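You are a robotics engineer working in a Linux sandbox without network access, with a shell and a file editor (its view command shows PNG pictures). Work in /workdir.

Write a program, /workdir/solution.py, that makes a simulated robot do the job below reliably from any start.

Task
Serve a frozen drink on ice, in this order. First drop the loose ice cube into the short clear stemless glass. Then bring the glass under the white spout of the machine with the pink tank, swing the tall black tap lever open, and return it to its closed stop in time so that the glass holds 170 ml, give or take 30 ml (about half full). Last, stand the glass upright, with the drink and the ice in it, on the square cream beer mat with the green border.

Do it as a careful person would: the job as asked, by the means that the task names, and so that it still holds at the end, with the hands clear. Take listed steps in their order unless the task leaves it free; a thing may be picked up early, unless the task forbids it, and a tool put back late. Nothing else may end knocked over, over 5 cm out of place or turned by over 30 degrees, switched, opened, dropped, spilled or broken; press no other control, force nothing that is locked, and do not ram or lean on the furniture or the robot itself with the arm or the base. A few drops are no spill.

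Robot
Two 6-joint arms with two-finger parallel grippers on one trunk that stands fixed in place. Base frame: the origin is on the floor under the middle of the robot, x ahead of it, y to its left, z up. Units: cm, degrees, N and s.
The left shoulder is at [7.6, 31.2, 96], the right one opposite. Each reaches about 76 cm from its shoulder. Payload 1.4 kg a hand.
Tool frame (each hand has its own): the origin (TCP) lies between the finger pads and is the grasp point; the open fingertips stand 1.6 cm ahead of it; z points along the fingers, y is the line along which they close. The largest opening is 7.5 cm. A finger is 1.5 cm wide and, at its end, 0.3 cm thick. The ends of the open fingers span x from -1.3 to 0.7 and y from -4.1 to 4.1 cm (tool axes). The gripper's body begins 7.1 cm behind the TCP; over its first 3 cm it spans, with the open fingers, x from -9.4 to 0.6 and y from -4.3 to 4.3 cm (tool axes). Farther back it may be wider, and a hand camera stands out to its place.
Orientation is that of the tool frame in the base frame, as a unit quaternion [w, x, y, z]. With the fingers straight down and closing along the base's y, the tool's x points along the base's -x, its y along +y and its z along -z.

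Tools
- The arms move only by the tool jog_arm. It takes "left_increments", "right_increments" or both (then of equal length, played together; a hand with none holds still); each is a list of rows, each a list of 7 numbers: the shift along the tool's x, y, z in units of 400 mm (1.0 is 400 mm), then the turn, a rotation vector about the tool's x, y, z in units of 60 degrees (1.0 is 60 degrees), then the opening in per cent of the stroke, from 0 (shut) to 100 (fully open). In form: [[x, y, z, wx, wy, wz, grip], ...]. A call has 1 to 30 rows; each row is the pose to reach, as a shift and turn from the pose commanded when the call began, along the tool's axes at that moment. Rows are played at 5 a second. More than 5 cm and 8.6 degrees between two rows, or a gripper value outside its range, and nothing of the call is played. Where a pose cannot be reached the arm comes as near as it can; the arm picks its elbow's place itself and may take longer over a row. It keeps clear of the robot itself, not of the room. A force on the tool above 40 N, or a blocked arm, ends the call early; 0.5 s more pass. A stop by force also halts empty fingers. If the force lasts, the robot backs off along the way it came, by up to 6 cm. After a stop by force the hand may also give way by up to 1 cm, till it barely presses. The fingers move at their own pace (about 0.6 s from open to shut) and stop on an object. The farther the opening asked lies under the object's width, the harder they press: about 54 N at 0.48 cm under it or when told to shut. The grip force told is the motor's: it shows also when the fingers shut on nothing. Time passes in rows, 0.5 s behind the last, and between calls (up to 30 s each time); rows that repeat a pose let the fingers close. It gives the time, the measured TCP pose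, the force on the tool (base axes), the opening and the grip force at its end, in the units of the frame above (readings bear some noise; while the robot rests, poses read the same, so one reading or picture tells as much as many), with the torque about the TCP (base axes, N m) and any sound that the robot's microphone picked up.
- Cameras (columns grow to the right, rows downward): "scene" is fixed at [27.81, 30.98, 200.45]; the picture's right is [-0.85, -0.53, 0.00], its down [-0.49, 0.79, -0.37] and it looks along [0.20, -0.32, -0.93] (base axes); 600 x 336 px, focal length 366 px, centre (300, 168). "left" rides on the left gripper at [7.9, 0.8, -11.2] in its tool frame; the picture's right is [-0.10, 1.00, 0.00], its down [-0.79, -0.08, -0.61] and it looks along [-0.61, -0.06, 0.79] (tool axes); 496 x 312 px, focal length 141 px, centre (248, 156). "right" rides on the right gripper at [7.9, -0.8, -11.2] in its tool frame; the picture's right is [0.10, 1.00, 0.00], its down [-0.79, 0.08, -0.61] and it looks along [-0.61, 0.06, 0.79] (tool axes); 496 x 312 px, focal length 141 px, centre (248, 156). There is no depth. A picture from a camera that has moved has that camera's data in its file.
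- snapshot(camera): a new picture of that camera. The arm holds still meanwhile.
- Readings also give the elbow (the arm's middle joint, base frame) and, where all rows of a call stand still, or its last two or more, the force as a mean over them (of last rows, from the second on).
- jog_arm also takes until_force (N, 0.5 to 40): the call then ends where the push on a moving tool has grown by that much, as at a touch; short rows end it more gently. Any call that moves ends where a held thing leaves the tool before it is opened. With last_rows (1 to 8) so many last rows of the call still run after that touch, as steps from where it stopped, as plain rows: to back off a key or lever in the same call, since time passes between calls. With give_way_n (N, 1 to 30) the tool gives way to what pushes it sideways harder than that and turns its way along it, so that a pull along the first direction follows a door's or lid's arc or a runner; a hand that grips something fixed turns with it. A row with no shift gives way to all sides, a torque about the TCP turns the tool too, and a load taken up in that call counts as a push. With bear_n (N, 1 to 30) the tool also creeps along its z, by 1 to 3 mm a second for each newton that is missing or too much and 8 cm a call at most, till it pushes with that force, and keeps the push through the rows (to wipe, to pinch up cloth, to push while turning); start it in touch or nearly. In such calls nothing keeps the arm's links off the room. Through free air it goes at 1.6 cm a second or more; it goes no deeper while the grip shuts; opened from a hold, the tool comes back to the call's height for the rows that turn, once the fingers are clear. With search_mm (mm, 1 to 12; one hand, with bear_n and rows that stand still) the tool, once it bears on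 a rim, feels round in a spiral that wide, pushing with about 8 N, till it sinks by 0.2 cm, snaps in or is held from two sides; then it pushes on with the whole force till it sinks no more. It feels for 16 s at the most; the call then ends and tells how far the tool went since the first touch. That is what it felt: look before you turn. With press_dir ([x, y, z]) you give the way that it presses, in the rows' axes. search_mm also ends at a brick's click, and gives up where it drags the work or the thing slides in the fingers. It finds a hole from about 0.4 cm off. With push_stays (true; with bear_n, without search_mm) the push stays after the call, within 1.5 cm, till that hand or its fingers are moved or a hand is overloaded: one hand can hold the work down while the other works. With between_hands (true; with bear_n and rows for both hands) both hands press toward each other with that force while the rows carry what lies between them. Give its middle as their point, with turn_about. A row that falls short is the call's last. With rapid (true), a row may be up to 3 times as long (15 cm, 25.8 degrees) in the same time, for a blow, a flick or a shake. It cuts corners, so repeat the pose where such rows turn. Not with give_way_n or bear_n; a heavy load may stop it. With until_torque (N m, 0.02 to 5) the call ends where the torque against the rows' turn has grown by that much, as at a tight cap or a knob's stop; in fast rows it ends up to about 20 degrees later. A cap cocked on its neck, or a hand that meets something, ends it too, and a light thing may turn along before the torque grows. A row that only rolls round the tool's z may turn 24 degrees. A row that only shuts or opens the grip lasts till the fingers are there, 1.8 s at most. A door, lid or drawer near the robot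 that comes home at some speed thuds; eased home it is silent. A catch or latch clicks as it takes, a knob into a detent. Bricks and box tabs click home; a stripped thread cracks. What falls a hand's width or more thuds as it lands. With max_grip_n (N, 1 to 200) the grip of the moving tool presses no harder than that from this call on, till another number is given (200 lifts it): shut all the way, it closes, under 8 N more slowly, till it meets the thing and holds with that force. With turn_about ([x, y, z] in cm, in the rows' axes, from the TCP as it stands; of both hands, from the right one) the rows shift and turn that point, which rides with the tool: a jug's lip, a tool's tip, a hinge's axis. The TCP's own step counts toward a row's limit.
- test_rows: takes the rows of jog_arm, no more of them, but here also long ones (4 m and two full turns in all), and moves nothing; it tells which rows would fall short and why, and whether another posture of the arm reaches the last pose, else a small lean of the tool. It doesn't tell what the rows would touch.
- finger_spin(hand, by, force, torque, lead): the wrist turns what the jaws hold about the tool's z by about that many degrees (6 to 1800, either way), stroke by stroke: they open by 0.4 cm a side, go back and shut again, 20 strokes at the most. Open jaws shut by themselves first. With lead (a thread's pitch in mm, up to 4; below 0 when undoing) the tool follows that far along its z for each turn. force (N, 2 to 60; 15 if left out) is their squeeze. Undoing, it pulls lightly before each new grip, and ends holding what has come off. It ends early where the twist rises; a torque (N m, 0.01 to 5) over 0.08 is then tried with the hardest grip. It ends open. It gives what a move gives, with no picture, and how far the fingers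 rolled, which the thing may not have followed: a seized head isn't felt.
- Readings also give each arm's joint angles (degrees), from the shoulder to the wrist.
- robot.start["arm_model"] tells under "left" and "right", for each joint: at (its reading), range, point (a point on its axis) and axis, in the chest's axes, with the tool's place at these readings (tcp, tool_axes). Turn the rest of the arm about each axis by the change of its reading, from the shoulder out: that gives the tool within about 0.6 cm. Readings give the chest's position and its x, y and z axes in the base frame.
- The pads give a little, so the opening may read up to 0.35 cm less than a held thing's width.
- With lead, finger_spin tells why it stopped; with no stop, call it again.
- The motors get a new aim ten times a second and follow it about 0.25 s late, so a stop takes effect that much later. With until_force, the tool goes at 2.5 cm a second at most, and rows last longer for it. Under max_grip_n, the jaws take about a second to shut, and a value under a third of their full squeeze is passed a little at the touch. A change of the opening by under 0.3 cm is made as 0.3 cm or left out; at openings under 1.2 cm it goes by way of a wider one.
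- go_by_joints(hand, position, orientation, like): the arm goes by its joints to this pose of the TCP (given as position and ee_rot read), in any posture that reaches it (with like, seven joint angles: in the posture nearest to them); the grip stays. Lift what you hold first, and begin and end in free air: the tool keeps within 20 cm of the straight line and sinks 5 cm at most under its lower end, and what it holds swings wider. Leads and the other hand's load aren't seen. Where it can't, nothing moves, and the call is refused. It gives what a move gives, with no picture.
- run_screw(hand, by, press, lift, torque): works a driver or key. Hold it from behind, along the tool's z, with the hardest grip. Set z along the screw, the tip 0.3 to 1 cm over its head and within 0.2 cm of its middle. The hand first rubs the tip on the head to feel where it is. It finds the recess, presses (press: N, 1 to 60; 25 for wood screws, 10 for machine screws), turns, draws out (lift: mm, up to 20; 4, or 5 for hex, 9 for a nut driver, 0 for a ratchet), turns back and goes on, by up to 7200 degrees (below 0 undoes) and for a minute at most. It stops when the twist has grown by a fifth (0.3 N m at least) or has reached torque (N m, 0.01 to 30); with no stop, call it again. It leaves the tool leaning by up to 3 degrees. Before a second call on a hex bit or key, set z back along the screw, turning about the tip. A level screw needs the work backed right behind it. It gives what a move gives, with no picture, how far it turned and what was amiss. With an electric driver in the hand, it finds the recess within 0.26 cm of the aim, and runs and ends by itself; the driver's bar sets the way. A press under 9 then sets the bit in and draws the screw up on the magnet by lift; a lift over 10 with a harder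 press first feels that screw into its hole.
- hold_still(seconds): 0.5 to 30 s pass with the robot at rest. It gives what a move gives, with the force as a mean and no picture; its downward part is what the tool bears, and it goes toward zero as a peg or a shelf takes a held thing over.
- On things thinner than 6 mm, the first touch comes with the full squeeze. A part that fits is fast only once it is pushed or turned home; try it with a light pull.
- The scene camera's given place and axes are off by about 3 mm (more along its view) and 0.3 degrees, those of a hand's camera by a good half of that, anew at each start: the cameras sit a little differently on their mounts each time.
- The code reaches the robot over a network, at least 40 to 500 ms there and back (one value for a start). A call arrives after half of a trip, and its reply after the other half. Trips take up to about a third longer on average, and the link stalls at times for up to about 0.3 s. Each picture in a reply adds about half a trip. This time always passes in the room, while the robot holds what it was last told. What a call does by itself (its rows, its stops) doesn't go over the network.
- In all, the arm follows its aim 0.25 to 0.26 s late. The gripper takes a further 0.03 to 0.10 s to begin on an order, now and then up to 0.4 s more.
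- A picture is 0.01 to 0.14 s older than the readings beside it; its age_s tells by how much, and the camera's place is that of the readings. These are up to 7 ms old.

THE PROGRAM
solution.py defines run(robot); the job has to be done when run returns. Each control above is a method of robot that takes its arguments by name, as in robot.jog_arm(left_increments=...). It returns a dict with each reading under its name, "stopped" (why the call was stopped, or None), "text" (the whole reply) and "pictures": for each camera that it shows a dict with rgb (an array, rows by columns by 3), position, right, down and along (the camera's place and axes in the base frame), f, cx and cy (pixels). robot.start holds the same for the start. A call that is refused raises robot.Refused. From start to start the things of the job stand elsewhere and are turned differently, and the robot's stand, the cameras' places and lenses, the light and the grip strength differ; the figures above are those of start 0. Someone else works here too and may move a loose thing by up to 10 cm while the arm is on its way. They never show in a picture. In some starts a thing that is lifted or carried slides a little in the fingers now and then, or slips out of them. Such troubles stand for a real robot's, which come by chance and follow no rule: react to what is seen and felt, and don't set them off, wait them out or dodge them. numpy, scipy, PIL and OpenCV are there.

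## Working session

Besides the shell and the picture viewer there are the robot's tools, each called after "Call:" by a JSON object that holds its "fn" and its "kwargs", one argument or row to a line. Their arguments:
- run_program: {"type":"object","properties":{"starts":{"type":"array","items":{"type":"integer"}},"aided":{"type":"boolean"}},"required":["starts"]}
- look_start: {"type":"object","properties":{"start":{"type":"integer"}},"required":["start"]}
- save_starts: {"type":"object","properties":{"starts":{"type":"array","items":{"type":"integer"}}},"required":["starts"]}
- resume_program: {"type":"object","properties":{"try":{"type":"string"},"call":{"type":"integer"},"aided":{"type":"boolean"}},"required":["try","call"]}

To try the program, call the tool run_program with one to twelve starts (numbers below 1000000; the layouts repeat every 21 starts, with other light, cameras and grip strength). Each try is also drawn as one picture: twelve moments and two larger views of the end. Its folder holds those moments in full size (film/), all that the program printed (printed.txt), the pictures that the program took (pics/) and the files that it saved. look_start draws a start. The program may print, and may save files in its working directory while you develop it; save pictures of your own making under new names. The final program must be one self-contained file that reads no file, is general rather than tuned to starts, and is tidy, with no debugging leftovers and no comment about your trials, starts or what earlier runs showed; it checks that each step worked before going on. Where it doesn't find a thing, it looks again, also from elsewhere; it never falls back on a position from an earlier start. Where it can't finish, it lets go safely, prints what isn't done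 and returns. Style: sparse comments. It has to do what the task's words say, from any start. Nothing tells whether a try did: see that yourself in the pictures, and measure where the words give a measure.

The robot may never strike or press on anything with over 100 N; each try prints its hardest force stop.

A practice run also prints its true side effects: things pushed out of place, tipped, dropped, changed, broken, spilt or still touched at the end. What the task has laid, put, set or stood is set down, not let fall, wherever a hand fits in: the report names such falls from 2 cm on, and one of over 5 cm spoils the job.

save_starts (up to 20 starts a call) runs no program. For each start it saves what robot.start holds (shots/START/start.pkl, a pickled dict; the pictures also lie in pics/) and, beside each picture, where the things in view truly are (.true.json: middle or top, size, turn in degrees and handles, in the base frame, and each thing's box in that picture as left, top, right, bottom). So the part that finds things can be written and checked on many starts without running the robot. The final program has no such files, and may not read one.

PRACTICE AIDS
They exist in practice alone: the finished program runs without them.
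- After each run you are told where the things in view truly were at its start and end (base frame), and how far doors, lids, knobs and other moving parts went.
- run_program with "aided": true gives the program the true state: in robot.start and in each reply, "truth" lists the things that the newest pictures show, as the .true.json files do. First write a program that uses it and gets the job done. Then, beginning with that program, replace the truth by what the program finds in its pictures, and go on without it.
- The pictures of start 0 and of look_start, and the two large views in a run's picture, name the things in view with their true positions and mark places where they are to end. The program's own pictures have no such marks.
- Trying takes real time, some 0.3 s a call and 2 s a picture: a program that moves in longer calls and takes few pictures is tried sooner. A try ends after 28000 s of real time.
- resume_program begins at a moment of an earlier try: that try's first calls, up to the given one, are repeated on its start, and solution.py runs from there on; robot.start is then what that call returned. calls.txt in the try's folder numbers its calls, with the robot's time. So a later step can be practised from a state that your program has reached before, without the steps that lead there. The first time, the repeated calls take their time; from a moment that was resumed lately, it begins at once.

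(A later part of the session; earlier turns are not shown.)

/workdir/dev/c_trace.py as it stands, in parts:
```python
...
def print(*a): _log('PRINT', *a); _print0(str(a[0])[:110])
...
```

```bash
cd /workdir && grep -n "take_glass\|set_down\|PRINT" runs/046_start136/trace.txt | cut -c1-170 | tail -50; cat runs/046_start136/printed.txt; tail -32 runs/046_start136/calls.txt | cut -c1-200
```

```text
80:#56 t94 r [ 51.8   7.2 102.6] [38.8 37.2 -0. ] trim [0. 0. 0. 0. 0. 0.] w 7.49 F [-4.7, -4.1, -0.8] travel<come_to<hover<take_glass<bring_to_spout
82:      look r twist [0.1 1.8 2.6] rise -0.60 hover<take_glass<bring_to_spout
84:#59 t99 r [52.9  8.4 98.9] [39.2 22.   0.1] trim [ 0.   0.  -0.5  0.   0.   0. ] w 7.49 F [5.1, 2.3, 0.8] ease<reach<take_glass<bring_to_spout
85:#60 t100 r [52.8  8.4 99.7] [39.3 21.1 -0.1] trim [-0.1  0.   0.5  0.5 -0.7  0.2] w 7.49 F [3.4, 2.5, -1.5] settle<reach<take_glass<bring_to_spout
86:#61 t102 r [52.8  8.4 98.4] [39.5 19.4 -0. ] trim [-0.1  0.  -0.5  0.5 -0.7  0.2] w 7.49 F [-0.6, -0.3, 1.9] ease<reach<take_glass<bring_to_spout
87:#62 t103 r [52.7  8.3 97.4] [39.3 20.7 -0. ] trim [-0.2  0.1 -1.  -0.4  0.4  0.1] w 7.49 F [-2.3, -3.2, 0.4] settle<reach<take_glass<bring_to_spout
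88:#63 t104 r [52.6  8.3 97.4] [39.3 21.5 -0.1] trim [-0.1  0.1 -0.6 -0.5  0.6  0.2] w 7.49 F [-7.2, -7.0, -0.3] settle<reach<take_glass<bring_to_spout
89:#64 t105 r [52.7  8.4 97.9] [39.4 21.4 -0.1] trim [ 0.1  0.2 -0.2 -0.2  0.3  0.2] w 7.49 F [-3.9, -2.9, -0.3] settle<reach<take_glass<bring_to_spout
92:#65 t107 r [52.7  8.5 97.9] [39.4 21.2  0.1] trim [ 0.1  0.2 -0.2 -0.2  0.3  0.2] w 6.8 F [-1.2, -1.2, 0.3] grip<take_glass<bring_to_spout
125:#76 t137 r [ 61.6 -18.6 100.9] [11.6 21.1 -0.1] trim [0. 0. 0. 0. 0. 0.] w 6.8 F [0.5, 0.3, 0.8] set_down<bring_to_spout
128:#77 t138 r [ 61.7 -18.6 100.8] [11.6 20.8 -0.1] trim [0. 0. 0. 0. 0. 0.] w 6.8 F [0.0, 0.2, 1.1] set_down<bring_to_spout
131:#78 t140 r [ 61.7 -18.6 100.8] [11.5 20.7 -0. ] trim [0. 0. 0. 0. 0. 0.] w 7.49 F [-1.1, -0.6, 0.3] grip<set_down<bring_to_spout
132:#79 t142 r [ 61.3 -18.6 103.1] [11.6 21.5 -0. ] trim [0. 0. 0. 0. 0. 0.] w 7.49 F [0.0, -0.9, -2.8] set_down<bring_to_spout
133:#80 t143 r [ 56.1 -19.7 105.1] [11.6 20.8 -0.1] trim [0. 0. 0. 0. 0. 0.] w 7.49 F [4.9, 0.2, 0.7] set_down<bring_to_spout
251:#149 t234 r [ 56.4 -19.4 104. ] [11.7 22.6  0. ] trim [0. 0. 0. 0. 0. 0.] w 7.49 F [-7.3, -2.3, -2.4] travel<come_to<hover<take_glass<move_aside<serve
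253:      look r twist [-0.   1.6  2.8] rise -0.80 hover<take_glass<move_aside<serve
255:#152 t237 r [ 60.7 -18.6 102.9] [11.9 21.7  0.1] trim [0. 0. 0. 0. 0. 0.] w 7.49 F [-7.2, -1.8, -0.7] ease<reach<take_glass<move_aside<serve
256:#153 t238 r [ 61.  -18.5 101.1] [11.8 20.6  0. ] trim [ 0.   0.  -0.5  0.   0.   0. ] w 7.49 F [0.5, 0.2, 2.4] ease<reach<take_glass<move_aside<serve
259:#154 t241 r [ 61.  -18.5 101. ] [11.7 20.3  0.1] trim [ 0.   0.  -0.5  0.   0.   0. ] w 6.7 F [-0.3, -0.8, 2.6] grip<take_glass<move_aside<serve
261:#155 t242 r [ 61.  -18.6 101. ] [11.7 20.3  0.1] trim [ 0.   0.  -0.5  0.   0.   0. ] w 7.49 F [-0.7, -0.5, 1.8] grip<take_glass<move_aside<serve
262:#156 t243 r [ 61.  -18.6 100.5] [11.7 20.3  0.1] trim [ 0.   0.  -0.5  0.   0.   0. ] w 7.49 F [-0.2, -0.2, 3.0] ease<reach<take_glass<move_aside<serve
263:#157 t244 r [ 61.  -18.4 100.2] [12.  20.6  0.1] trim [-0.1  0.  -0.8 -0.2  0.6  0.1] w 7.49 F [-4.7, -1.4, -0.7] settle<reach<take_glass<move_aside<serve
264:#158 t246 r [ 61.  -18.5 100.1] [11.9 20.7 -0. ] trim [-0.1  0.  -0.8 -0.2  0.6  0.1] w 7.0 F [-2.6, -2.1, 0.3] grip<take_glass<move_aside<serve
291:#167 t272 r [52.7 -0.  97.4] [32.8 21.2  0.1] trim [0. 0. 0. 0. 0. 0.] w 7.0 F [0.4, -0.5, -0.9] set_down<move_aside<serve
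293:#168 t274 r [52.7  0.  97.2] [32.8 20.1  0.1] trim [0. 0. 0. 0. 0. 0.] w 7.0 F [-1.9, -2.4, 1.4] set_down<move_aside<serve
295:#169 t276 r [52.7  0.  97.2] [32.8 20.1  0.1] trim [0. 0. 0. 0. 0. 0.] w 7.49 F [-0.2, -0.1, 1.9] grip<set_down<move_aside<serve
296:#170 t278 r [52.3 -0.3 99.5] [32.8 21.2  0.1] trim [0. 0. 0. 0. 0. 0.] w 7.49 F [0.6, 0.1, -3.1] set_down<move_aside<serve
297:#171 t279 r [ 47.9  -3.1 101.6] [32.7 20.   0.1] trim [0. 0. 0. 0. 0. 0.] w 7.49 F [4.2, 2.6, 0.7] set_down<move_aside<serve
308:#180 t297 l [ 50.8   1.  102.7] [-33.   37.6   0.2] trim [0. 0. 0. 0. 0. 0.] w 7.46 F [-5.9, 4.2, -2.7] travel<come_to<hover<take_glass<serve
310:      look l twist [-0.   4.7  1.5] rise -1.52 hover<take_glass<serve
312:#183 t301 l [52.4 -0.3 99.6] [-33.1  25.7   0.2] trim [ 0.   0.  -0.5  0.   0.   0. ] w 7.46 F [2.4, -1.3, 2.9] ease<reach<take_glass<serve
313:#184 t302 l [52.3 -0.4 99.7] [-33.3  25.3   0.2] trim [-0.1 -0.1  0.1 -0.5 -0.4 -0.2] w 7.46 F [1.6, 0.2, -2.0] settle<reach<take_glass<serve
314:#185 t303 l [ 52.2  -0.3 100.1] [-33.3  25.    0.1] trim [-0.1 -0.   0.6 -0.7 -0.5 -0.1] w 7.46 F [0.5, -0.6, -1.8] settle<reach<take_glass<serve
316:#186 t305 l [52.3 -0.3 98.5] [-33.3  23.5   0.1] trim [-0.1 -0.  -0.5 -0.7 -0.5 -0.1] w 7.46 F [-0.2, -0.8, 2.7] ease<reach<take_glass<serve
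317:#187 t306 l [52.2 -0.4 97.9] [-33.4  24.3  -0.3] trim [-0.1 -0.  -0.9 -0.1  0.6 -0.1] w 7.46 F [-3.2, 2.7, -0.2] settle<reach<take_glass<serve
318:#188 t308 l [52.2 -0.4 98. ] [-33.4  24.2  -0.3] trim [-0.1 -0.  -0.9 -0.1  0.6 -0.1] w 7.36 F [-2.6, 1.7, 0.4] grip<take_glass<serve
346:#197 t335 l [68.5 25.6 98.1] [-4.1 25.   0.1] trim [0. 0. 0. 0. 0. 0.] w 7.36 F [2.1, 0.3, -0.2] set_down<serve
349:#198 t338 l [68.6 25.5 98. ] [-4.2 24.1  0.2] trim [0. 0. 0. 0. 0. 0.] w 7.36 F [2.0, -0.3, 1.5] set_down<serve
350:#199 t339 l [68.6 25.5 98. ] [-4.2 24.1  0.2] trim [0. 0. 0. 0. 0. 0.] w 7.36 F [3.0, 0.0, 1.9] grip<set_down<serve
354:#200 t341 l [67.8 25.5 98.2] [-4.4 28.4  0.1] trim [0. 0. 0. 0. 0. 0.] w 7.36 F [-0.2, 0.3, -4.7] set_down<serve
358:#201 t343 l [61.9 25.9 98.8] [-4.5 30.6  0.2] trim [0. 0. 0. 0. 0. 0.] w 7.36 F [7.5, -0.9, -2.2] set_down<serve
367:PRINT Setback: the glass is not where it was
440:PRINT Setback: the glass is not to be seen
493:PRINT Setback: the glass is not to be seen
544:PRINT Setback: the glass is not to be seen
597:PRINT Setback: the glass is not to be seen
651:PRINT Setback: the glass is not to be seen
652:PRINT Not done: stand the glass on the mat
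Setback: the glass is not where it was
Setback: the glass is not to be seen
Setback: the glass is not to be seen
Setback: the glass is not to be seen
Setback: the glass is not to be seen
Setback: the glass is not to be seen
Not done: stand the glass on the mat
310 504.7 s jog_arm
311 505.8 s hold_still
312 505.9 s snapshot
313 508.4 s jog_arm
314 508.5 s snapshot
315 511.1 s jog_arm
316 512.2 s hold_still
317 512.3 s snapshot
318 516.2 s jog_arm
319 517.3 s hold_still
320 517.4 s snapshot
321 520.0 s jog_arm
322 521.1 s hold_still
323 521.2 s snapshot
324 523.5 s jog_arm
325 524.5 s hold_still
326 524.7 s snapshot
327 527.1 s jog_arm
328 529.3 s jog_arm
329 530.4 s hold_still
330 530.5 s snapshot
331 534.4 s jog_arm
332 535.6 s hold_still
333 535.7 s snapshot
334 538.3 s jog_arm
335 539.4 s hold_still
336 539.5 s snapshot
337 541.9 s jog_arm
338 543.1 s hold_still
339 543.2 s snapshot
340 545.7 s jog_arm
341 545.8 s snapshot
```

```bash
cd /workdir && cat dev/a_see.py
```

```text
"""Serve a frozen drink on ice: cube into the glass, fill it at the tap, stand it on the beer mat.

Things are found by laying their outlines on the pictures. Units: cm, degrees, N, s, ml.
"""
from contextlib import suppress

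import cv2
import numpy as np
from scipy.interpolate import PchipInterpolator
from scipy.spatial.transform import Rotation
from scipy.stats import theilslopes

COUNTER = 90.0
EDGE = 46.0  # the nearest that the counter comes
TRAY = 3.0
ICE = 2.4
MAT = 9.4
GLASS_HEIGHT = 9.2
GLASS_RADIUS = PchipInterpolator([0, 0.6, 1.5, 2.5, 3.5, 5, 6.5, 8, 9.2],
                                 [2.05, 2.55, 3.17, 3.56, 3.78, 3.77, 3.54, 3.25, 3.08])
DRINK_RADIUS = PchipInterpolator([0.4, 1.2, 2.2, 3.1, 4, 5, 6, 9.2], [1.74, 2.54, 3.48, 3.67, 3.8, 3.65, 3.48, 2.95])
BOTTLE_RADIUS = PchipInterpolator([0, 14], [3.7, 3.7])
SERVING = 170.0
UP = np.array([0.0, 0.0, 1.0])

# The machine, from the point of the counter under its spout.
SET_BACK = 16.0
PIVOT = np.array([-2.5, 0.0, 31.0])
HANDLE = np.array([-2.8, 0.0, 39.5])
TRAY_HALF = np.array([6.0, 9.0])
KEEP_OFF = np.array([  # x, y, radius, and how far ahead of its grasp point a hand can meet it
    [0, 0, 1.8, 1.5], [4.3, 7.5, 1, 1.5], [2.5, 10.5, 0, -7], *[[x, 11.5, 0, 1.5] for x in (6, 10, 14, 18)]])
MACHINE_EDGES = [  # two ends and the darker side
    *[edge for s in (-1, 1) for edge in (
        ([-3.3, 1.4 * s, 31.5], [-3.3, 1.4 * s, 41.3], [0, -s, 0]),
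        ([0, 1.8 * s, 25.5], [0, 1.8 * s, 30.5], [0, s, 0]),
        ([6, 3.4 * s, 12.6], [6, 3.4 * s, 14.4], [0, -s, 0]),
        ([6, -3.1, 13.5 + 1.15 * s], [6, 3.1, 13.5 + 1.15 * s], [0, 0, -s]),
        ([6, 11.5 * s, 5], [6, 11.5 * s, 25], [0, s, 0]),
        ([6, 4 * s, 26.6], [6, 10.5 * s, 26.6], [0, 0, 1]))],
    ([-3.5, -1.1, 41.6], [-3.5, 1.1, 41.6], [0, 0, -1]),
    ([-3.5, -1.1, 31.0], [-3.5, 1.1, 31.0], [0, 0, 1])]


# Geometry

def unit(v):
    return v / (np.linalg.norm(v, axis=-1, keepdims=True) + 1e-9)


def toward(heading):
    a = np.radians(heading)
    return np.stack([np.cos(a), np.sin(a), 0 * a], -1)


def heading_of(v):
    return np.degrees(np.arctan2(v[..., 1], v[..., 0]))


def apart(a, b):
    return np.linalg.norm(a[..., :2] - b[..., :2], axis=-1)


def span(half, step):
    n = round(half / step)
    return np.arange(-n, n + 1) * step


def grid(*axes):
    return np.stack(np.meshgrid(*axes, indexing='ij'), -1).reshape(-1, len(axes)).astype(float)


def turn(degrees):
    return Rotation.from_rotvec(degrees, degrees=True).as_matrix()


def degrees_of(matrix):
    return Rotation.from_matrix(matrix).as_rotvec(degrees=True)


def facing(heading, pitch):
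    """Tool axes for fingers that point along the heading, pitched down, and close level."""
    z = toward(heading) * np.cos(np.radians(pitch)) - UP * np.sin(np.radians(pitch))
    y = toward(heading + 90.0)
    return np.stack([np.cross(y, z), y, z], 1)


def volume(level):
    """The drink in the glass when it stands this high with the cube afloat."""
    z = np.linspace(0.3, max(level, 0.3), 60)
    return max(np.mean(np.pi * GLASS_RADIUS(z) ** 2) * (z[-1] - z[0]) - ICE ** 3, 0.0)


# Pictures

class View:
    """A picture with its camera's place and axes."""

    def __init__(self, picture):
        self.rgb = picture['rgb'].astype(np.float32)
        self.eye = np.array(picture['position'], float)
        self.axes = np.array([picture['right'], picture['down'], picture['along']], float)
        self.f = picture['f']
        self.centre = np.array([picture['cx'], picture['cy']]) - 0.5

    def project(self, points):
        d = (points - self.eye) @ self.axes.T
        return self.centre + self.f * d[..., :2] / np.maximum(d[..., 2:], 0.01)

    def sample(self, image, points):
        uv = np.clip(self.project(points), -9, 9999).astype(np.float32)
        return cv2.remap(image, uv[..., 0], uv[..., 1], cv2.INTER_LINEAR)

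    def around(self, image, places, radius, count=12):
        """The image on a circle about each place, square to the line of sight."""
        sight = unit(places - self.eye)[:, None]
        across = unit(np.cross(UP, sight))
        a = np.linspace(0, 2 * np.pi, count, endpoint=False)[:, None]
        return self.sample(image, places[:, None] + radius * (across * np.cos(a) + np.cross(sight, across) * np.sin(a)))

    def at_height(self, pose, height):
        """The pose, slid along the line of sight to this height."""
        return np.r_[self.eye + (pose[:3] - self.eye) * (height - self.eye[2]) / (pose[2] - self.eye[2]), pose[3:]]

    def match(self, field, outline, poses):
        """How well the outline lies on the field's edges, for each pose."""
        image, fold = field
        scores = []
        for i in range(0, len(poses), 3000):
            points, normals, weights = outline(self.eye, poses[i:i + 3000])
            n = normals @ self.axes[0] + 1j * (normals @ self.axes[1])
            n = (n / (abs(n) + 1e-9))[..., None] ** fold
            seen = self.sample(image, points)
            weights = np.atleast_3d(weights)
            fit = (seen[..., 0::2] * n.real + seen[..., 1::2] * n.imag) * weights
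            scores.append(fit.sum((1, 2)) / weights.sum((1, 2)))
        return np.concatenate(scores)

    def refine(self, field, outline, pose, stages, middle=0.0):
        """Grid searches about the pose; a stage gives (half, step) along the sight, across, up and in yaw."""
        sight = unit(pose[:3] + UP * middle - self.eye)
        across = unit(np.cross(UP, sight))
        basis = np.eye(len(pose))
        basis[:3, :3] = sight, across, np.cross(sight, across)
        for stage in stages:
            poses = pose + grid(*[span(*s) for s in stage]) @ basis
            scores = self.match(field, outline, poses)
            pose = poses[scores.argmax()]
        return scores.max(), pose

    def line_planes(self):
        """Normals and lengths of the straight lines in a hand's picture, without the gripper's own."""
        grey = np.sqrt(self.rgb.mean(2))
        grey = np.clip(grey / np.percentile(grey, 98) * 240, 0, 255).astype(np.uint8)
        grey = cv2.resize(grey, None, fx=2, fy=2, interpolation=cv2.INTER_CUBIC)
        lines = cv2.createLineSegmentDetector(cv2.LSD_REFINE_STD, 0.6, 0.6, 1.0).detect(grey)[0]
        ends = (np.zeros((0, 2, 2)) if lines is None else lines.reshape(-1, 2, 2)) / 2 - 0.25 - self.centre
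        length = np.linalg.norm(ends[:, 0] - ends[:, 1], axis=1)
        u, v = ends.mean(1).T
        keep = (length > 12) & ((abs(u) > 118) | (v < np.maximum(abs(u) - 55, 0) - 26))
        rays = ends[keep] / self.f @ self.axes[:2] + self.axes[2]
        return unit(np.cross(rays[:, 0], rays[:, 1])), length[keep]


def blur(image, sigma):
    return cv2.GaussianBlur(image, (0, 0), sigma)


def step_field(image, floor):
    """Edges, pointing to the darker side; a slope of `floor` a pixel counts half."""
    image = blur(image, 0.8)
    slope = -np.dstack([cv2.Sobel(image, -1, 1, 0), cv2.Sobel(image, -1, 0, 1)]) / 8
    return slope / (np.linalg.norm(slope, axis=2, keepdims=True) + floor), 1


def line_field(view):
    """Faint dark lines and faint bright lines; clutter and hard edges count little."""
    grey = blur(np.sqrt(view.rgb.mean(2) + 4), 0.9)
    x, y, xx, yy, xy = (cv2.Sobel(grey, -1, *order) for order in ((1, 0), (0, 1), (2, 0), (0, 2), (1, 1)))
    size = np.hypot(xx - yy, 2 * xy)
    faint = 6 * np.percentile(size, 30) + 1e-3
    gain = 2 * faint / (faint ** 2 + 0.5 * size ** 2 + blur(size ** 2, 3) + 0.3 * (x * x + y * y))
    lines = np.dstack([(xx - yy) * gain, 2 * xy * gain])
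    dark = np.clip((xx + yy) / (size + 1e-6), -1, 1)[..., None]
    return np.dstack([lines * np.maximum(dark, 0), lines * np.minimum(dark, 0)]).astype(np.float32), 2


def pinkness(view):
    r, g, _ = (view.rgb + 1).transpose(2, 0, 1)
    return r - g * np.median((r / g)[::4, ::4])


# Outlines: points, the normals that they show in the picture, and weights

def yawed(points, poses):
    c, s = np.cos(np.radians(poses[:, 3:4])), np.sin(np.radians(poses[:, 3:4]))
    x, y, z = points.T
    return np.stack([c * x - s * y, s * x + c * y, z + 0 * c], -1)


def cube_outline(eye, poses):
    faces = [(a * np.eye(3)[i], b * np.eye(3)[i - 1]) for i in range(3) for a in (-1, 1) for b in (-1, 1)]
    a, b = np.repeat(np.array(faces), 3, 0).transpose(1, 0, 2)
    along = np.cross(a, b)
    rounded = ICE / 2 - 0.13
    points = poses[:, None, :3] + yawed((a + b) * rounded + along * np.tile([-0.7, 0, 0.7], 12)[:, None], poses)
    sight = unit(points - eye)
    a, b, along = (yawed(v, poses) for v in (a, b, along))
    normals = np.cross(sight, along)
    normals *= np.sign((normals * (a + b)).sum(-1, keepdims=True))
    outermost = (sight * a).sum(-1) * (sight * b).sum(-1) < 0
    return points, normals, outermost * np.linalg.norm(normals, axis=-1)


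def mat_outline(eye, poses):
    out = np.repeat(toward(np.arange(4) * 90.0), 9, 0)
    along = np.cross(UP, out)
    glare = 0.002 * np.linalg.norm(poses[0, :3] - eye)
    points = poses[:, None, :3] + yawed(out * (MAT / 2 + glare) + along * np.tile(span(4, 1), 4)[:, None], poses)
    return points, np.cross(points - eye, yawed(along, poses)), np.ones(points.shape[:2])


def wall_outline(eye, poses, radius, z):
    r, slope = radius(z), radius(z, 1)
    d = eye - poses
    cos = (r - slope * (z - d[:, 2:])) / np.hypot(d[:, :1], d[:, 1:2])
    sides = []
    for side in (1, -1):
        out = toward(heading_of(d)[:, None] + side * np.degrees(np.arccos(np.clip(cos, -1, 1))))
        wall = out * r[:, None] + UP * z[:, None]
        length = np.minimum(np.linalg.norm(np.gradient(wall, axis=1), axis=2), 1.5)
        sides.append((wall + poses[:, None], out - UP * slope[:, None], length * (abs(cos) < 1) + 1e-6))
    return [np.concatenate(part, 1) for part in zip(*sides)]


def glass_outline(eye, poses):
    heights = np.r_[np.linspace(0.15, 1.5, 6), np.linspace(1.9, 9.0, 20)]
    points, normals, weights = wall_outline(eye, poses, GLASS_RADIUS, heights)
    parts = [(points, normals, weights[..., None] * [1, 0])]
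    out = toward(np.arange(0, 360, 10.0))
    for radius, height, weight in ((3.08, GLASS_HEIGHT - 0.05, 0.18), (2.05, 0.35, 0.05)):
        ring = poses[:, None] + out * radius + UP * height
        parts.append((ring, np.cross(ring - eye, np.cross(UP, out)), np.full((len(poses), len(out), 2), weight)))
    return [np.concatenate(part, 1) for part in zip(*parts)]


def drink_outline(level):
    heights = np.linspace(1.0, max(level - 0.5, 2.4), 18)
    return lambda eye, poses: wall_outline(eye, poses, DRINK_RADIUS, heights)


def label_outline(eye, poses):
    return wall_outline(eye, poses, BOTTLE_RADIUS, np.linspace(3.5, 13.5, 16))


def machine_outline(eye, poses):
    start, end, darker = (np.repeat(np.array(part, float), 8, 0) for part in zip(*MACHINE_EDGES))
    points = poses[:, None] + start + (end - start) * np.tile(np.linspace(0, 1, 8), len(MACHINE_EDGES))[:, None]
    normals = np.cross(points - eye, end - start)
    normals *= np.sign((normals * darker).sum(-1, keepdims=True))
    return points, normals, np.tile(np.linalg.norm(end - start, axis=1) ** 0.5, (len(poses), 1))


# Finders: each gives its candidates as (score, pose), the best first

def counter_grid(step, height, near=None, radius=12.0):
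    if near is None:
        return grid(np.arange(EDGE - 1, EDGE + 32, step), np.arange(-40, 52, step), [height])
    return grid(near[0] + span(radius, step), near[1] + span(radius, step), [height])


def peaks(places, scores, count, gap):
    scores = scores.copy()
    for _ in range(count):
        best = scores.argmax()
        if np.isfinite(scores[best]):
            yield places[best]
            scores[apart(places, places[best]) < gap] = -np.inf


def ranked(found):
    return sorted(found, key=lambda candidate: -candidate[0])


def find_ice(view, near=None, radius=12.0, floor=COUNTER):
    r, g, b = np.log(view.rgb + 10).transpose(2, 0, 1)
    icy = b + blur(b - r, 0.8)
    smooth, red, field = blur(icy, 1.0), blur(r - g, 0.8), step_field(icy, 0.02)
    places = counter_grid(0.35, floor + ICE / 2, near, radius)
    inside = np.hstack([view.around(smooth, places, 0.85, 8), view.around(smooth, places, 0.3, 4)])
    outside = view.around(smooth, places, 2.4, 16)
    contrast = np.percentile(inside, 20, 1) - np.percentile(outside, 75, 1)
    contrast[(outside == 0).sum(1) > 3] = -np.inf
    found = []
    for place in peaks(places, contrast, 6, 2.5):
        score, pose = view.refine(field, cube_outline, np.r_[place, 0], [
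            [(1.5, 1.5), (0.6, 0.15), (0.6, 0.15), (45, 9)], [(1.6, 0.2), (0.1, 0.05), (0.1, 0.05), (9, 3)]])
        centre = pose[None, :3]
        spot = max(view.around(red, centre, size).max() for size in (0.2, 0.5, 0.8))
        if spot - np.median(view.around(red, centre, 2.4)) < 0.1:
            found.append((score, pose))
    return ranked(found)


def fit_mat(view, place):
    green = view.rgb[..., 1]
    field = step_field(green, 0.045 * np.percentile(green, 99))
    return view.refine(field, mat_outline, np.r_[place[:2], COUNTER + 0.15, 0], [
        [(3, 1), (1.5, 0.3), (1.2, 0.2), (45, 6)], [(1.8, 0.3), (0.3, 0.1), (0.3, 0.1), (4, 2)],
        [(0.4, 0.1), (0.08, 0.04), (0.08, 0.04), (1, 0.5)]])


def find_mat(view):
    places = counter_grid(0.7, COUNTER + 0.15)
    green, out = blur(view.rgb[..., 1], 1.0), toward(np.arange(0, 360, 22.5))
    inside = view.sample(green, places[:, None] + np.vstack([out * 2.8, out[::2] * 1.4]))
    outside = view.sample(green, places[:, None] + out * 7.4)
    found = (fit_mat(view, place) for place in peaks(places, inside.mean(1) - np.percentile(outside, 60, 1), 3, 4))
    return ranked((score, pose) for score, pose in found if abs(pose[2] - COUNTER) < 2.5)


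def find_glass(view, near=None, radius=12.0, floor=COUNTER):
    field = line_field(view)
    places = counter_grid(0.35, floor, near, radius)

    def evidence(score, pose):
        return score * np.sqrt(view.f / np.maximum((pose + 4 * UP - view.eye) @ view.axes[2], 8))

    found = []
    for place in peaks(places, evidence(view.match(field, glass_outline, places), places), 5, 1.5):
        score, pose = view.refine(field, glass_outline, place, [
            [(1.6, 0.4), (0.45, 0.15), (0.75, 0.15)], [(0.5, 0.1), (0.12, 0.04), (0.15, 0.05)]], 4)
        found.append((evidence(score, pose), pose))
    return ranked(found)


def drink_level(view, base):
    """Fits a plane to the drink's top, for it sloshes under the tap."""
    z, u = np.arange(1.0, GLASS_HEIGHT, 0.04), span(0.88, 0.055)
    across = unit(np.cross(UP, base - view.eye))
    section = base + (DRINK_RADIUS(z)[:, None] * u)[..., None] * across + UP * z[:, None, None]
    pink = view.sample(pinkness(view), section)
    body = np.percentile(np.median(pink, 1), 90)
    if body < 15:
        return 0.0
    top = ((pink > 0.5 * body) * z[:, None]).max(0)
    tilts = grid(span(1.5, 0.05), np.arange(0, 1.6, 0.04))
    rest = top - tilts @ [u, np.sqrt(1 - u * u)]
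    levels = np.median(rest, 1)
    return levels[np.minimum(abs(rest - levels[:, None]), 0.3).sum(1).argmin()]


def fit_drink(view, base, level, reach):
    """The filled glass near a given place: score and place."""
    return view.refine(step_field(pinkness(view), 4.0), drink_outline(level), base, [
        [(3 * reach, reach / 2), (reach, reach / 6), (reach, reach / 6)], [(0.6, 0.1), (0.15, 0.05), (0.2, 0.05)]], 3)


def find_drink(view, near=None, radius=12.0, floor=COUNTER):
    pink = blur(pinkness(view), 1.0)
    places = counter_grid(0.5, floor, near, radius)
    inside = np.percentile(view.around(pink, places + 3 * UP, 2.0), 25, 1)
    outside = np.percentile(view.around(pink, places + 3 * UP, 5.0), 60, 1)
    return ranked(fit_drink(view, place, 5.5, 0.9) for place in peaks(places, inside - outside, 3, 3))


def find_bottle(view):
    places = grid(EDGE + np.arange(2, 26, 0.5), np.arange(20, 70, 0.25), [COUNTER])
    scores = view.match(step_field(np.log(view.rgb[..., 2] + 20), 0.05), label_outline, places)
    return [(scores.max(), places[scores.argmax()])]


def find_machine(view, near=None, radius=2.0):
    field = step_field(np.log(view.rgb[..., 1] + 20), 0.04)
    if near is None:
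        places = grid(EDGE + SET_BACK + np.arange(-4, 11), np.arange(-50, 0, 0.25), COUNTER + span(1.2, 0.3))
    else:
        places = near + grid(span(radius, 0.5), span(radius, 0.2), span(1.2, 0.2))
    place = places[view.match(field, machine_outline, places).argmax()]
    return [view.refine(field, machine_outline, place, [[(0.8, 0.1), (0.25, 0.05), (0.25, 0.05)]], 25)]
```

```bash
cd /workdir && cat > solution.py <<'EOF'
def run(robot):
    def grip(o, f):
        r = robot.jog_arm(left_increments=[[0, 0, 0, 0, 0, 0, o]] * 4, max_grip_n=f)
        print(o, f, r['left_grip_width'], r['left_grasp_force'], r['left_position'], r['stopped'])
    print(robot.start['left_grip_width'], robot.start['left_grasp_force'])
    grip(100, 40)
    grip(100, 200)
    grip(0, 40)
    grip(100, 40)
    grip(0, 14)
    grip(100, 14)
    grip(0, 25)
    grip(100, 40)
EOF
```

```text
(no output)
```

Call:
{"fn": "resume_program", "kwargs": {
  "try": "046_start136",
  "call": 198,
  "aided": true
}}

```text
start 136: the program ran to its end; ended at 350 s after 8 calls; force stops 0; side effects: none; picture: runs/048_start136/film.png
truly, at the start (base frame, cm): ice cube middle [50.0, 19.0, 91.2], turned 53.0 degrees; juice glass middle [52.8, 7.8, 94.6], turned -113.0 degrees; beer mat middle [69.0, 25.8, 90.1], turned -60.0 degrees; wine valve stopper middle [49.6, 43.0, 91.5], turned 90.0 degrees; wine valve stopper middle [59.6, 43.0, 91.5], turned 90.0 degrees; finished riesling bottle middle [55.0, 55.0, 105.1], turned -90.0 degrees; frozen drink machine chill switch middle [66.3, -26.5, 109.4], turned to -20.0 degrees (shut -20.0, open 20.0); cup cabinet top drawer middle [63.5, -55.0, 69.2], slid to 0.0 (shut 0.0, open 38.0); lid middle [55.0, 55.0, 119.5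], turned -90.0 degrees; mixer cabinet left door middle [48.9, 38.7, 47.0], turned to 0.0 degrees (shut 0.0, open 100.0); frozen drink tap middle [59.2, -19.0, 126.5], turned to -0.0 degrees (shut 0.0, open 35.0)
truly, at the end (base frame, cm): ice cube middle [69.1, 26.2, 94.2], turned -24.0 degrees; juice glass middle [69.7, 25.4, 94.8], turned -91.0 degrees; beer mat middle [69.2, 25.8, 90.1], turned -60.0 degrees; wine valve stopper middle [59.6, 43.0, 91.5], turned 90.0 degrees; wine vacuum pump middle [88.8, 28.0, 111.0], turned -90.0 degrees; soda carbonator middle [81.4, 7.0, 108.0], turned -90.0 degrees; wine valve stopper middle [49.6, 43.0, 91.5], turned 90.0 degrees; glass froster middle [80.9, 51.0, 104.3], turned -90.0 degrees; frozen drink machine chill switch middle [66.3, -26.5, 109.4], turned to -20.0 degrees (shut -20.0, open 20.0); frozen drink tap middle [59.2, -19.0, 126.5], turned to -0.0 degrees (shut 0.0, open 35.0); soda carbonator head middle [77.0, 7.0, 120.9], slid to 0.12 (shut 0.0, open 4.0); glass froster frost button middle [75.6, 51.0, 115.2], slid to -0.0 (shut 0.0, open 0.3); finished riesling bottle middle [55.0, 55.0, 105.1], turned -90.0 degrees; wine dispenser red wine button middle [67.3, -45.5, 113.8], slid to -0.0 (shut 0.0, open 0.3); wine vacuum pump head middle [85.4, 28.0, 130.2], slid to 0.02 (shut 0.0, open 4.0); lid middle [55.0, 55.0, 119.5], turned -90.0 degrees
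truly, parts that move: frozen drink machine chill switch turns from -20 (shut) to 20 (open) degrees: -20 at the start, -20 to -20 on the way, -20 at the end; cup cabinet top drawer slides from 0 (shut) to 380 (open) mm: 0 at the start, 0 to 0 on the way, 0 at the end; mixer cabinet left door turns from 0 (shut) to 100 (open) degrees: 0 at the start, 0 to 0 on the way, 0 at the end; frozen drink tap turns from 0 (shut) to 35 (open) degrees: -0 at the start, -0 to 31.1 on the way, -0 at the end; glass froster frost button slides from 0 (shut) to 3 (open) mm: -0 at the start, -0 to -0 on the way, -0 at the end; wine vacuum pump head slides from 0 (shut) to 40 (open) mm: 0.2 at the start, 0.2 to 0.2 on the way, 0.2 at the end; ice crusher crank turns from 0 (shut) to 360 (open) degrees: -0 at the start, -0 to -0 on the way, -0 at the end; soda carbonator head slides from 0 (shut) to 40 (open) mm: 1.2 at the start, 1.2 to 1.2 on the way, 1.2 at the end
7.36 12.1
100 40 7.36 12.2 [68.61, 25.49, 99.47] None
100 200 7.36 12.1 [68.61, 25.49, 99.47] None
0 40 7.33 34.5 [68.61, 25.54, 99.47] None
100 40 7.49 0.1 [68.59, 25.55, 99.46] None
0 14 7.36 10.3 [68.59, 25.53, 99.46] None
100 14 7.36 9.3 [68.59, 25.53, 99.46] None
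0 25 7.33 22.2 [68.59, 25.52, 99.46] None
100 40 7.49 0.1 [68.59, 25.52, 99.45] None
```

```bash
cd /workdir && cat dev/gaps.py; python3 dev/gaps.py 046 | cut -c1-260 | head -40; grep "convey\|carry" runs/046_start139/trace.txt | grep -v "look" | cut -c1-150 | head -36
```

```text
import re,glob,sys
for r in sorted(sum([glob.glob(f'/workdir/runs/{a}*/trace.txt') for a in sys.argv[1:]],[])):
    print(r.split('/')[-2]); g=None; cur=None; ty=None
    for l in open(r):
        m=re.search(r'TRUE glass \[(.*?)\] (\S+)',l)
        if m: g=[float(x) for x in m.group(1).split(',')]; tilt=m.group(2)
        m=re.search(r'TRUE tap \[(.*?)\]',l)
        if m and ty is None: ty=float(m.group(1).split(',')[1]); tx=float(m.group(1).split(',')[0])+2.8
        m=re.match(r'#(\d+) t(\d+) (\w) .* w ([\d.]+) F .*\] (\S*)',l)
        if not m: continue
        n,t,s,w,who=m.groups()
        if who.startswith('grip<take_glass'): cur=[]; t0=int(t); side=s
        if cur is not None and s==side:
            if who.startswith('grip<set_down') or who.startswith('grip<make_safe'):
                print('  ',side,int(t)-t0,'s',' '.join(cur)); cur=None; continue
            cur.append('%.0f,%.0f:%.1f/%s'%(g[0]-tx,g[1]-ty,g[2]-94.6,tilt))
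046_start136
   r 33 s -9,27:0.0/0 -9,27:0.7/1 -8,23:1.1/1 -6,19:1.2/0 -4,15:1.5/0 -4,13:4.1/0 -4,10:4.6/0 -4,6:4.5/0 -4,3:4.6/0 -4,-0:4.7/0 -1,0:4.8/2 -0,0:3.1/1 -0,0:3.0/1
   r 30 s -0,0:3.0/0 -0,0:4.3/1 -3,-0:4.4/1 -3,4:4.4/0 -3,8:4.5/0 -3,13:4.4/0 -3,15:1.4/0 -6,17:1.1/1 -9,19:1.0/2 -9,19:0.0/1 -9,19:0.0/0
   l 31 s -9,19:0.0/0 -8,19:1.3/0 -6,22:1.4/0 -4,26:1.5/0 -2,30:1.7/1 0,33:1.6/1 3,37:1.7/1 5,41:1.5/1 7,44:1.6/1 8,44:0.2/0 8,44:0.2/0
046_start137
   r 30 s -8,18:0.0/0 -8,18:1.2/1 -7,16:1.5/0 -4,15:1.4/0 -4,13:4.1/1 -4,8:4.5/1 -4,4:4.4/1 -4,-0:4.7/1 -1,-0:4.4/1 -0,-0:3.0/1 -0,-0:3.0/0
   r 35 s -0,-0:3.0/0 -0,-0:4.3/1 -3,-1:4.6/0 -3,3:4.7/0 -3,8:4.4/0 -3,12:4.6/1 -3,14:1.5/1 -5,18:1.1/1 -7,21:1.1/1 -9,24:1.1/1 -9,24:0.2/1 -9,24:0.0/0
   l 12 s -9,24:0.0/0 -9,24:1.1/2 -7,27:1.6/1 -6,30:0.0/0
   l 19 s -6,30:0.0/0 -6,30:1.3/0 -5,32:1.6/1 -3,35:1.7/1 -2,37:1.6/1 -2,38:1.1/0 -1,38:0.2/1 -1,38:0.2/0
046_start138
   r 8 s -5,25:0.0/0 -5,24:0.0/0 -5,25:0.0/1 -5,25:0.0/1
   r 9 s -5,24:0.0/0 -5,24:0.6/1 -4,23:0.0/0 -4,23:0.0/0 -4,23:0.0/0
   r 31 s -4,23:0.0/0 -4,23:0.6/2 -4,23:1.4/1 -4,19:1.2/2 -4,15:1.4/2 -4,13:4.2/2 -4,9:4.4/2 -4,4:4.7/2 -4,-0:4.7/2 -0,0:4.7/1 -0,0:3.1/1 -0,0:3.0/1
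   r 33 s -0,0:3.0/0 0,0:4.3/0 -3,-0:4.5/0 -3,4:4.8/1 -4,8:4.3/0 -3,13:4.4/1 -3,15:1.5/1 -5,18:1.0/0 -7,21:1.1/1 -9,24:0.9/1 -9,24:0.0/1 -9,24:0.0/1
   l 22 s -9,24:0.0/0 -9,24:1.7/1 -7,28:1.3/1 -6,32:1.3/1 -4,35:1.4/1 -3,39:1.5/1 -3,39:0.3/1 -3,39:0.2/0
046_start139
   r 33 s -13,17:0.0/0 -13,17:1.1/2 -10,16:1.4/1 -7,16:1.5/0 -4,15:1.5/0 -4,13:3.5/2 -4,9:3.7/2 -4,4:4.2/2 -4,-0:4.4/1 -0,0:5.1/1 -0,0:4.9/0 -0,0:3.0/1 -0,0:3.0/0
   r 35 s -0,0:3.0/0 0,0:4.7/1 -3,-0:4.0/0 -3,4:4.5/1 -3,8:4.7/2 -3,13:4.5/1 -3,15:1.5/1 -5,18:0.7/0 -7,20:0.9/0 -8,23:1.0/0 -9,23:1.4/1 -9,23:0.2/3 -9,23:0.0/1
   l 22 s -9,23:0.0/0 -9,23:1.3/0 -7,26:1.0/0 -6,29:1.0/0 -4,32:1.1/0 -3,35:1.9/1 -3,35:1.6/2 -3,36:0.4/2 -3,36:0.2/1
046_start140
   r 29 s -6,21:0.0/0 -6,21:1.0/1 -5,18:1.4/0 -4,15:1.4/0 -4,13:4.1/1 -3,9:4.6/1 -4,5:4.6/1 -4,0:4.6/1 -0,0:4.5/1 0,0:3.1/1 0,0:3.0/1
   r 35 s 0,0:3.0/0 0,0:4.3/1 -3,0:4.6/0 -3,4:4.7/0 -4,9:4.4/0 -3,13:4.4/0 -3,15:1.4/0 -4,19:1.3/0 -5,22:1.2/0 -6,26:1.0/0 -6,30:1.1/0 -7,32:0.2/0
   l 15 s -7,32:0.2/0 -7,32:1.6/1 -7,34:2.0/0 -8,37:1.7/1 -8,38:0.4/1 -8,38:0.2/0
046_start141
   r 27 s -7,19:0.0/0 -7,19:0.7/4 -6,17:1.3/3 -4,15:1.7/2 -4,13:3.7/4 -4,9:4.1/3 -4,4:4.4/3 -4,0:4.2/3 -0,0:4.9/2 -0,0:3.1/2 -0,0:3.0/1
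   r 32 s -0,0:3.0/0 -0,0:4.6/1 -3,0:4.2/1 -3,4:4.2/1 -3,8:4.6/0 -3,13:4.7/0 -3,15:1.6/0 -5,18:1.1/1 -6,21:1.1/1 -8,24:1.1/1 -8,24:0.2/0 -8,24:0.0/0
   l 22 s -8,24:0.0/0 -8,24:1.4/1 -7,27:1.0/1 -6,30:1.1/1 -4,34:1.2/1 -3,37:1.4/0 -3,38:1.4/0 -3,38:0.2/1 -3,38:0.2/0
#66 t121 r [54.6 -7.3 99.1] [25.2 22.4 -0.1] trim [0.  0.  0.9 0.  0.  0. ] w 7.01 F [3.9, 1.4, -4.4] ease<reach<carry<bring_to_spout
#67 t124 r [57.2 -7.8 99.4] [23.5 21.5  0. ] trim [0. 0. 0. 0. 0. 0.] w 7.01 F [-5.1, -0.9, -1.4] ease<convey<carry<bring_to_spout
#68 t126 r [60.5 -8.3 99.4] [21.7 21.1 -0.1] trim [0. 0. 0. 0. 0. 0.] w 7.01 F [-5.7, -1.9, -1.6] ease<convey<carry<bring_to_spout
#69 t129 r [63.5 -8.8 99.5] [20.2 21.  -0.1] trim [0. 0. 0. 0. 0. 0.] w 7.01 F [-5.5, -1.6, -1.7] ease<convey<carry<bring_to_spout
#70 t132 r [ 63.6 -10.9 101.5] [18.4 22.9  0.1] trim [0.  0.  0.9 0.  0.  0. ] w 7.01 F [-0.5, -0.1, -4.5] ease<convey<carry<bring_to_spout
#71 t135 r [ 63.7 -15.2 101.7] [14.5 23.   0.1] trim [0.  0.  0.6 0.  0.  0. ] w 7.01 F [5.9, 2.4, -0.5] ease<convey<carry<bring_to_spout
#72 t139 r [ 63.8 -19.7 102.1] [10.1 22.2 -0. ] trim [0.  0.  0.6 0.  0.  0. ] w 7.01 F [-1.4, 0.5, -2.0] ease<convey<carry<bring_to_spout
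#73 t142 r [ 63.8 -24.2 102.3] [ 5.8 22.   0. ] trim [0.  0.  0.6 0.  0.  0. ] w 7.01 F [2.2, 1.5, -1.5] ease<convey<carry<bring_to_spout
#74 t145 r [ 67.3 -23.9 103. ] [ 5.8 20.3  0. ] trim [0. 0. 0. 0. 0. 0.] w 7.01 F [-12.0, -1.2, -5.2] ease<convey<carry<bring_to_spout
#75 t146 r [ 67.3 -23.9 102.7] [ 5.6 20.7  0.1] trim [-0.  -0.2 -0.5 -0.1  0.6 -0.3] w 7.01 F [-2.1, -1.0, 0.7] settle<carry<bring_to_spout
#147 t262 r [ 67.  -23.9 102.4] [ 5.8 21.8  0. ] trim [0.  0.  0.9 0.  0.  0. ] w 7.2 F [6.8, 1.4, -1.6] ease<reach<carry<move_aside<serve
#148 t264 r [ 63.9 -24.1 101.7] [ 5.8 22.6  0.1] trim [0.  0.  0.6 0.  0.  0. ] w 7.2 F [8.2, 0.4, -1.4] ease<convey<carry<move_aside<serve
#149 t268 r [ 63.6 -20.  102.1] [ 9.8 21.6 -0. ] trim [0. 0. 0. 0. 0. 0.] w 7.2 F [-3.3, -1.2, -2.3] ease<convey<carry<move_aside<serve
#150 t271 r [ 63.8 -15.6 102.3] [13.9 21.  -0.1] trim [0. 0. 0. 0. 0. 0.] w 7.2 F [-3.4, -2.0, -5.1] ease<convey<carry<move_aside<serve
#151 t275 r [ 63.7 -11.3 102.1] [17.9 21.3 -0.1] trim [0. 0. 0. 0. 0. 0.] w 7.2 F [-5.8, -1.4, -3.3] ease<convey<carry<move_aside<serve
#152 t278 r [63.7 -9.1 99.2] [20.  21.   0.1] trim [ 0.   0.  -0.5  0.   0.   0. ] w 7.2 F [0.7, -1.1, 0.2] ease<convey<carry<move_aside<serve
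#153 t280 r [62.2 -6.4 98.4] [22.7 22.4  0.1] trim [0.  0.  0.6 0.  0.  0. ] w 7.2 F [-0.5, -0.8, -4.3] ease<convey<carry<move_aside<serve
#154 t283 r [60.3 -3.8 98.7] [25.7 22.2  0.1] trim [0.  0.  0.6 0.  0.  0. ] w 7.2 F [6.5, 1.6, -2.2] ease<convey<carry<move_aside<serve
#155 t286 r [58.6 -1.1 98.8] [28.9 22.2 -0. ] trim [0.  0.  0.6 0.  0.  0. ] w 7.2 F [4.1, 2.3, -3.8] ease<convey<carry<move_aside<serve
#156 t287 r [58.3 -0.9 99.2] [29.3 21.3  0.2] trim [-0.3  0.1  0.8  0.5 -0.9  0.2] w 7.2 F [6.0, 3.5, -2.5] settle<carry<move_aside<serve
#182 t334 l [57.8 -1.1 99.3] [-31.   26.2  -0. ] trim [0.  0.  0.9 0.  0.  0. ] w 7.18 F [-4.2, 1.7, -5.5] ease<reach<carry<serve
#183 t336 l [59.3  1.8 99. ] [-27.9  26.5   0. ] trim [0.  0.  0.6 0.  0.  0. ] w 7.18 F [5.2, -2.3, -2.1] ease<convey<carry<serve
#184 t339 l [60.8  4.9 99. ] [-24.7  26.2   0.1] trim [0.  0.  0.6 0.  0.  0. ] w 7.18 F [-0.4, -0.4, -5.1] ease<convey<carry<serve
#185 t342 l [62.1  8.  99. ] [-21.5  26.    0.1] trim [0.  0.  0.3 0.  0.  0. ] w 7.18 F [-2.2, 0.4, -4.9] ease<convey<carry<serve
#186 t345 l [63.6 11.1 99.7] [-18.1  25.    0.2] trim [0. 0. 0. 0. 0. 0.] w 7.18 F [1.5, -0.8, -3.5] ease<convey<carry<serve
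#187 t346 l [63.6 11.3 99.4] [-18.1  24.8   0.2] trim [-0.1  0.2 -0.4 -0.1  0.1  0.1] w 7.18 F [-3.0, 1.6, -3.1] settle<carry<serve
```

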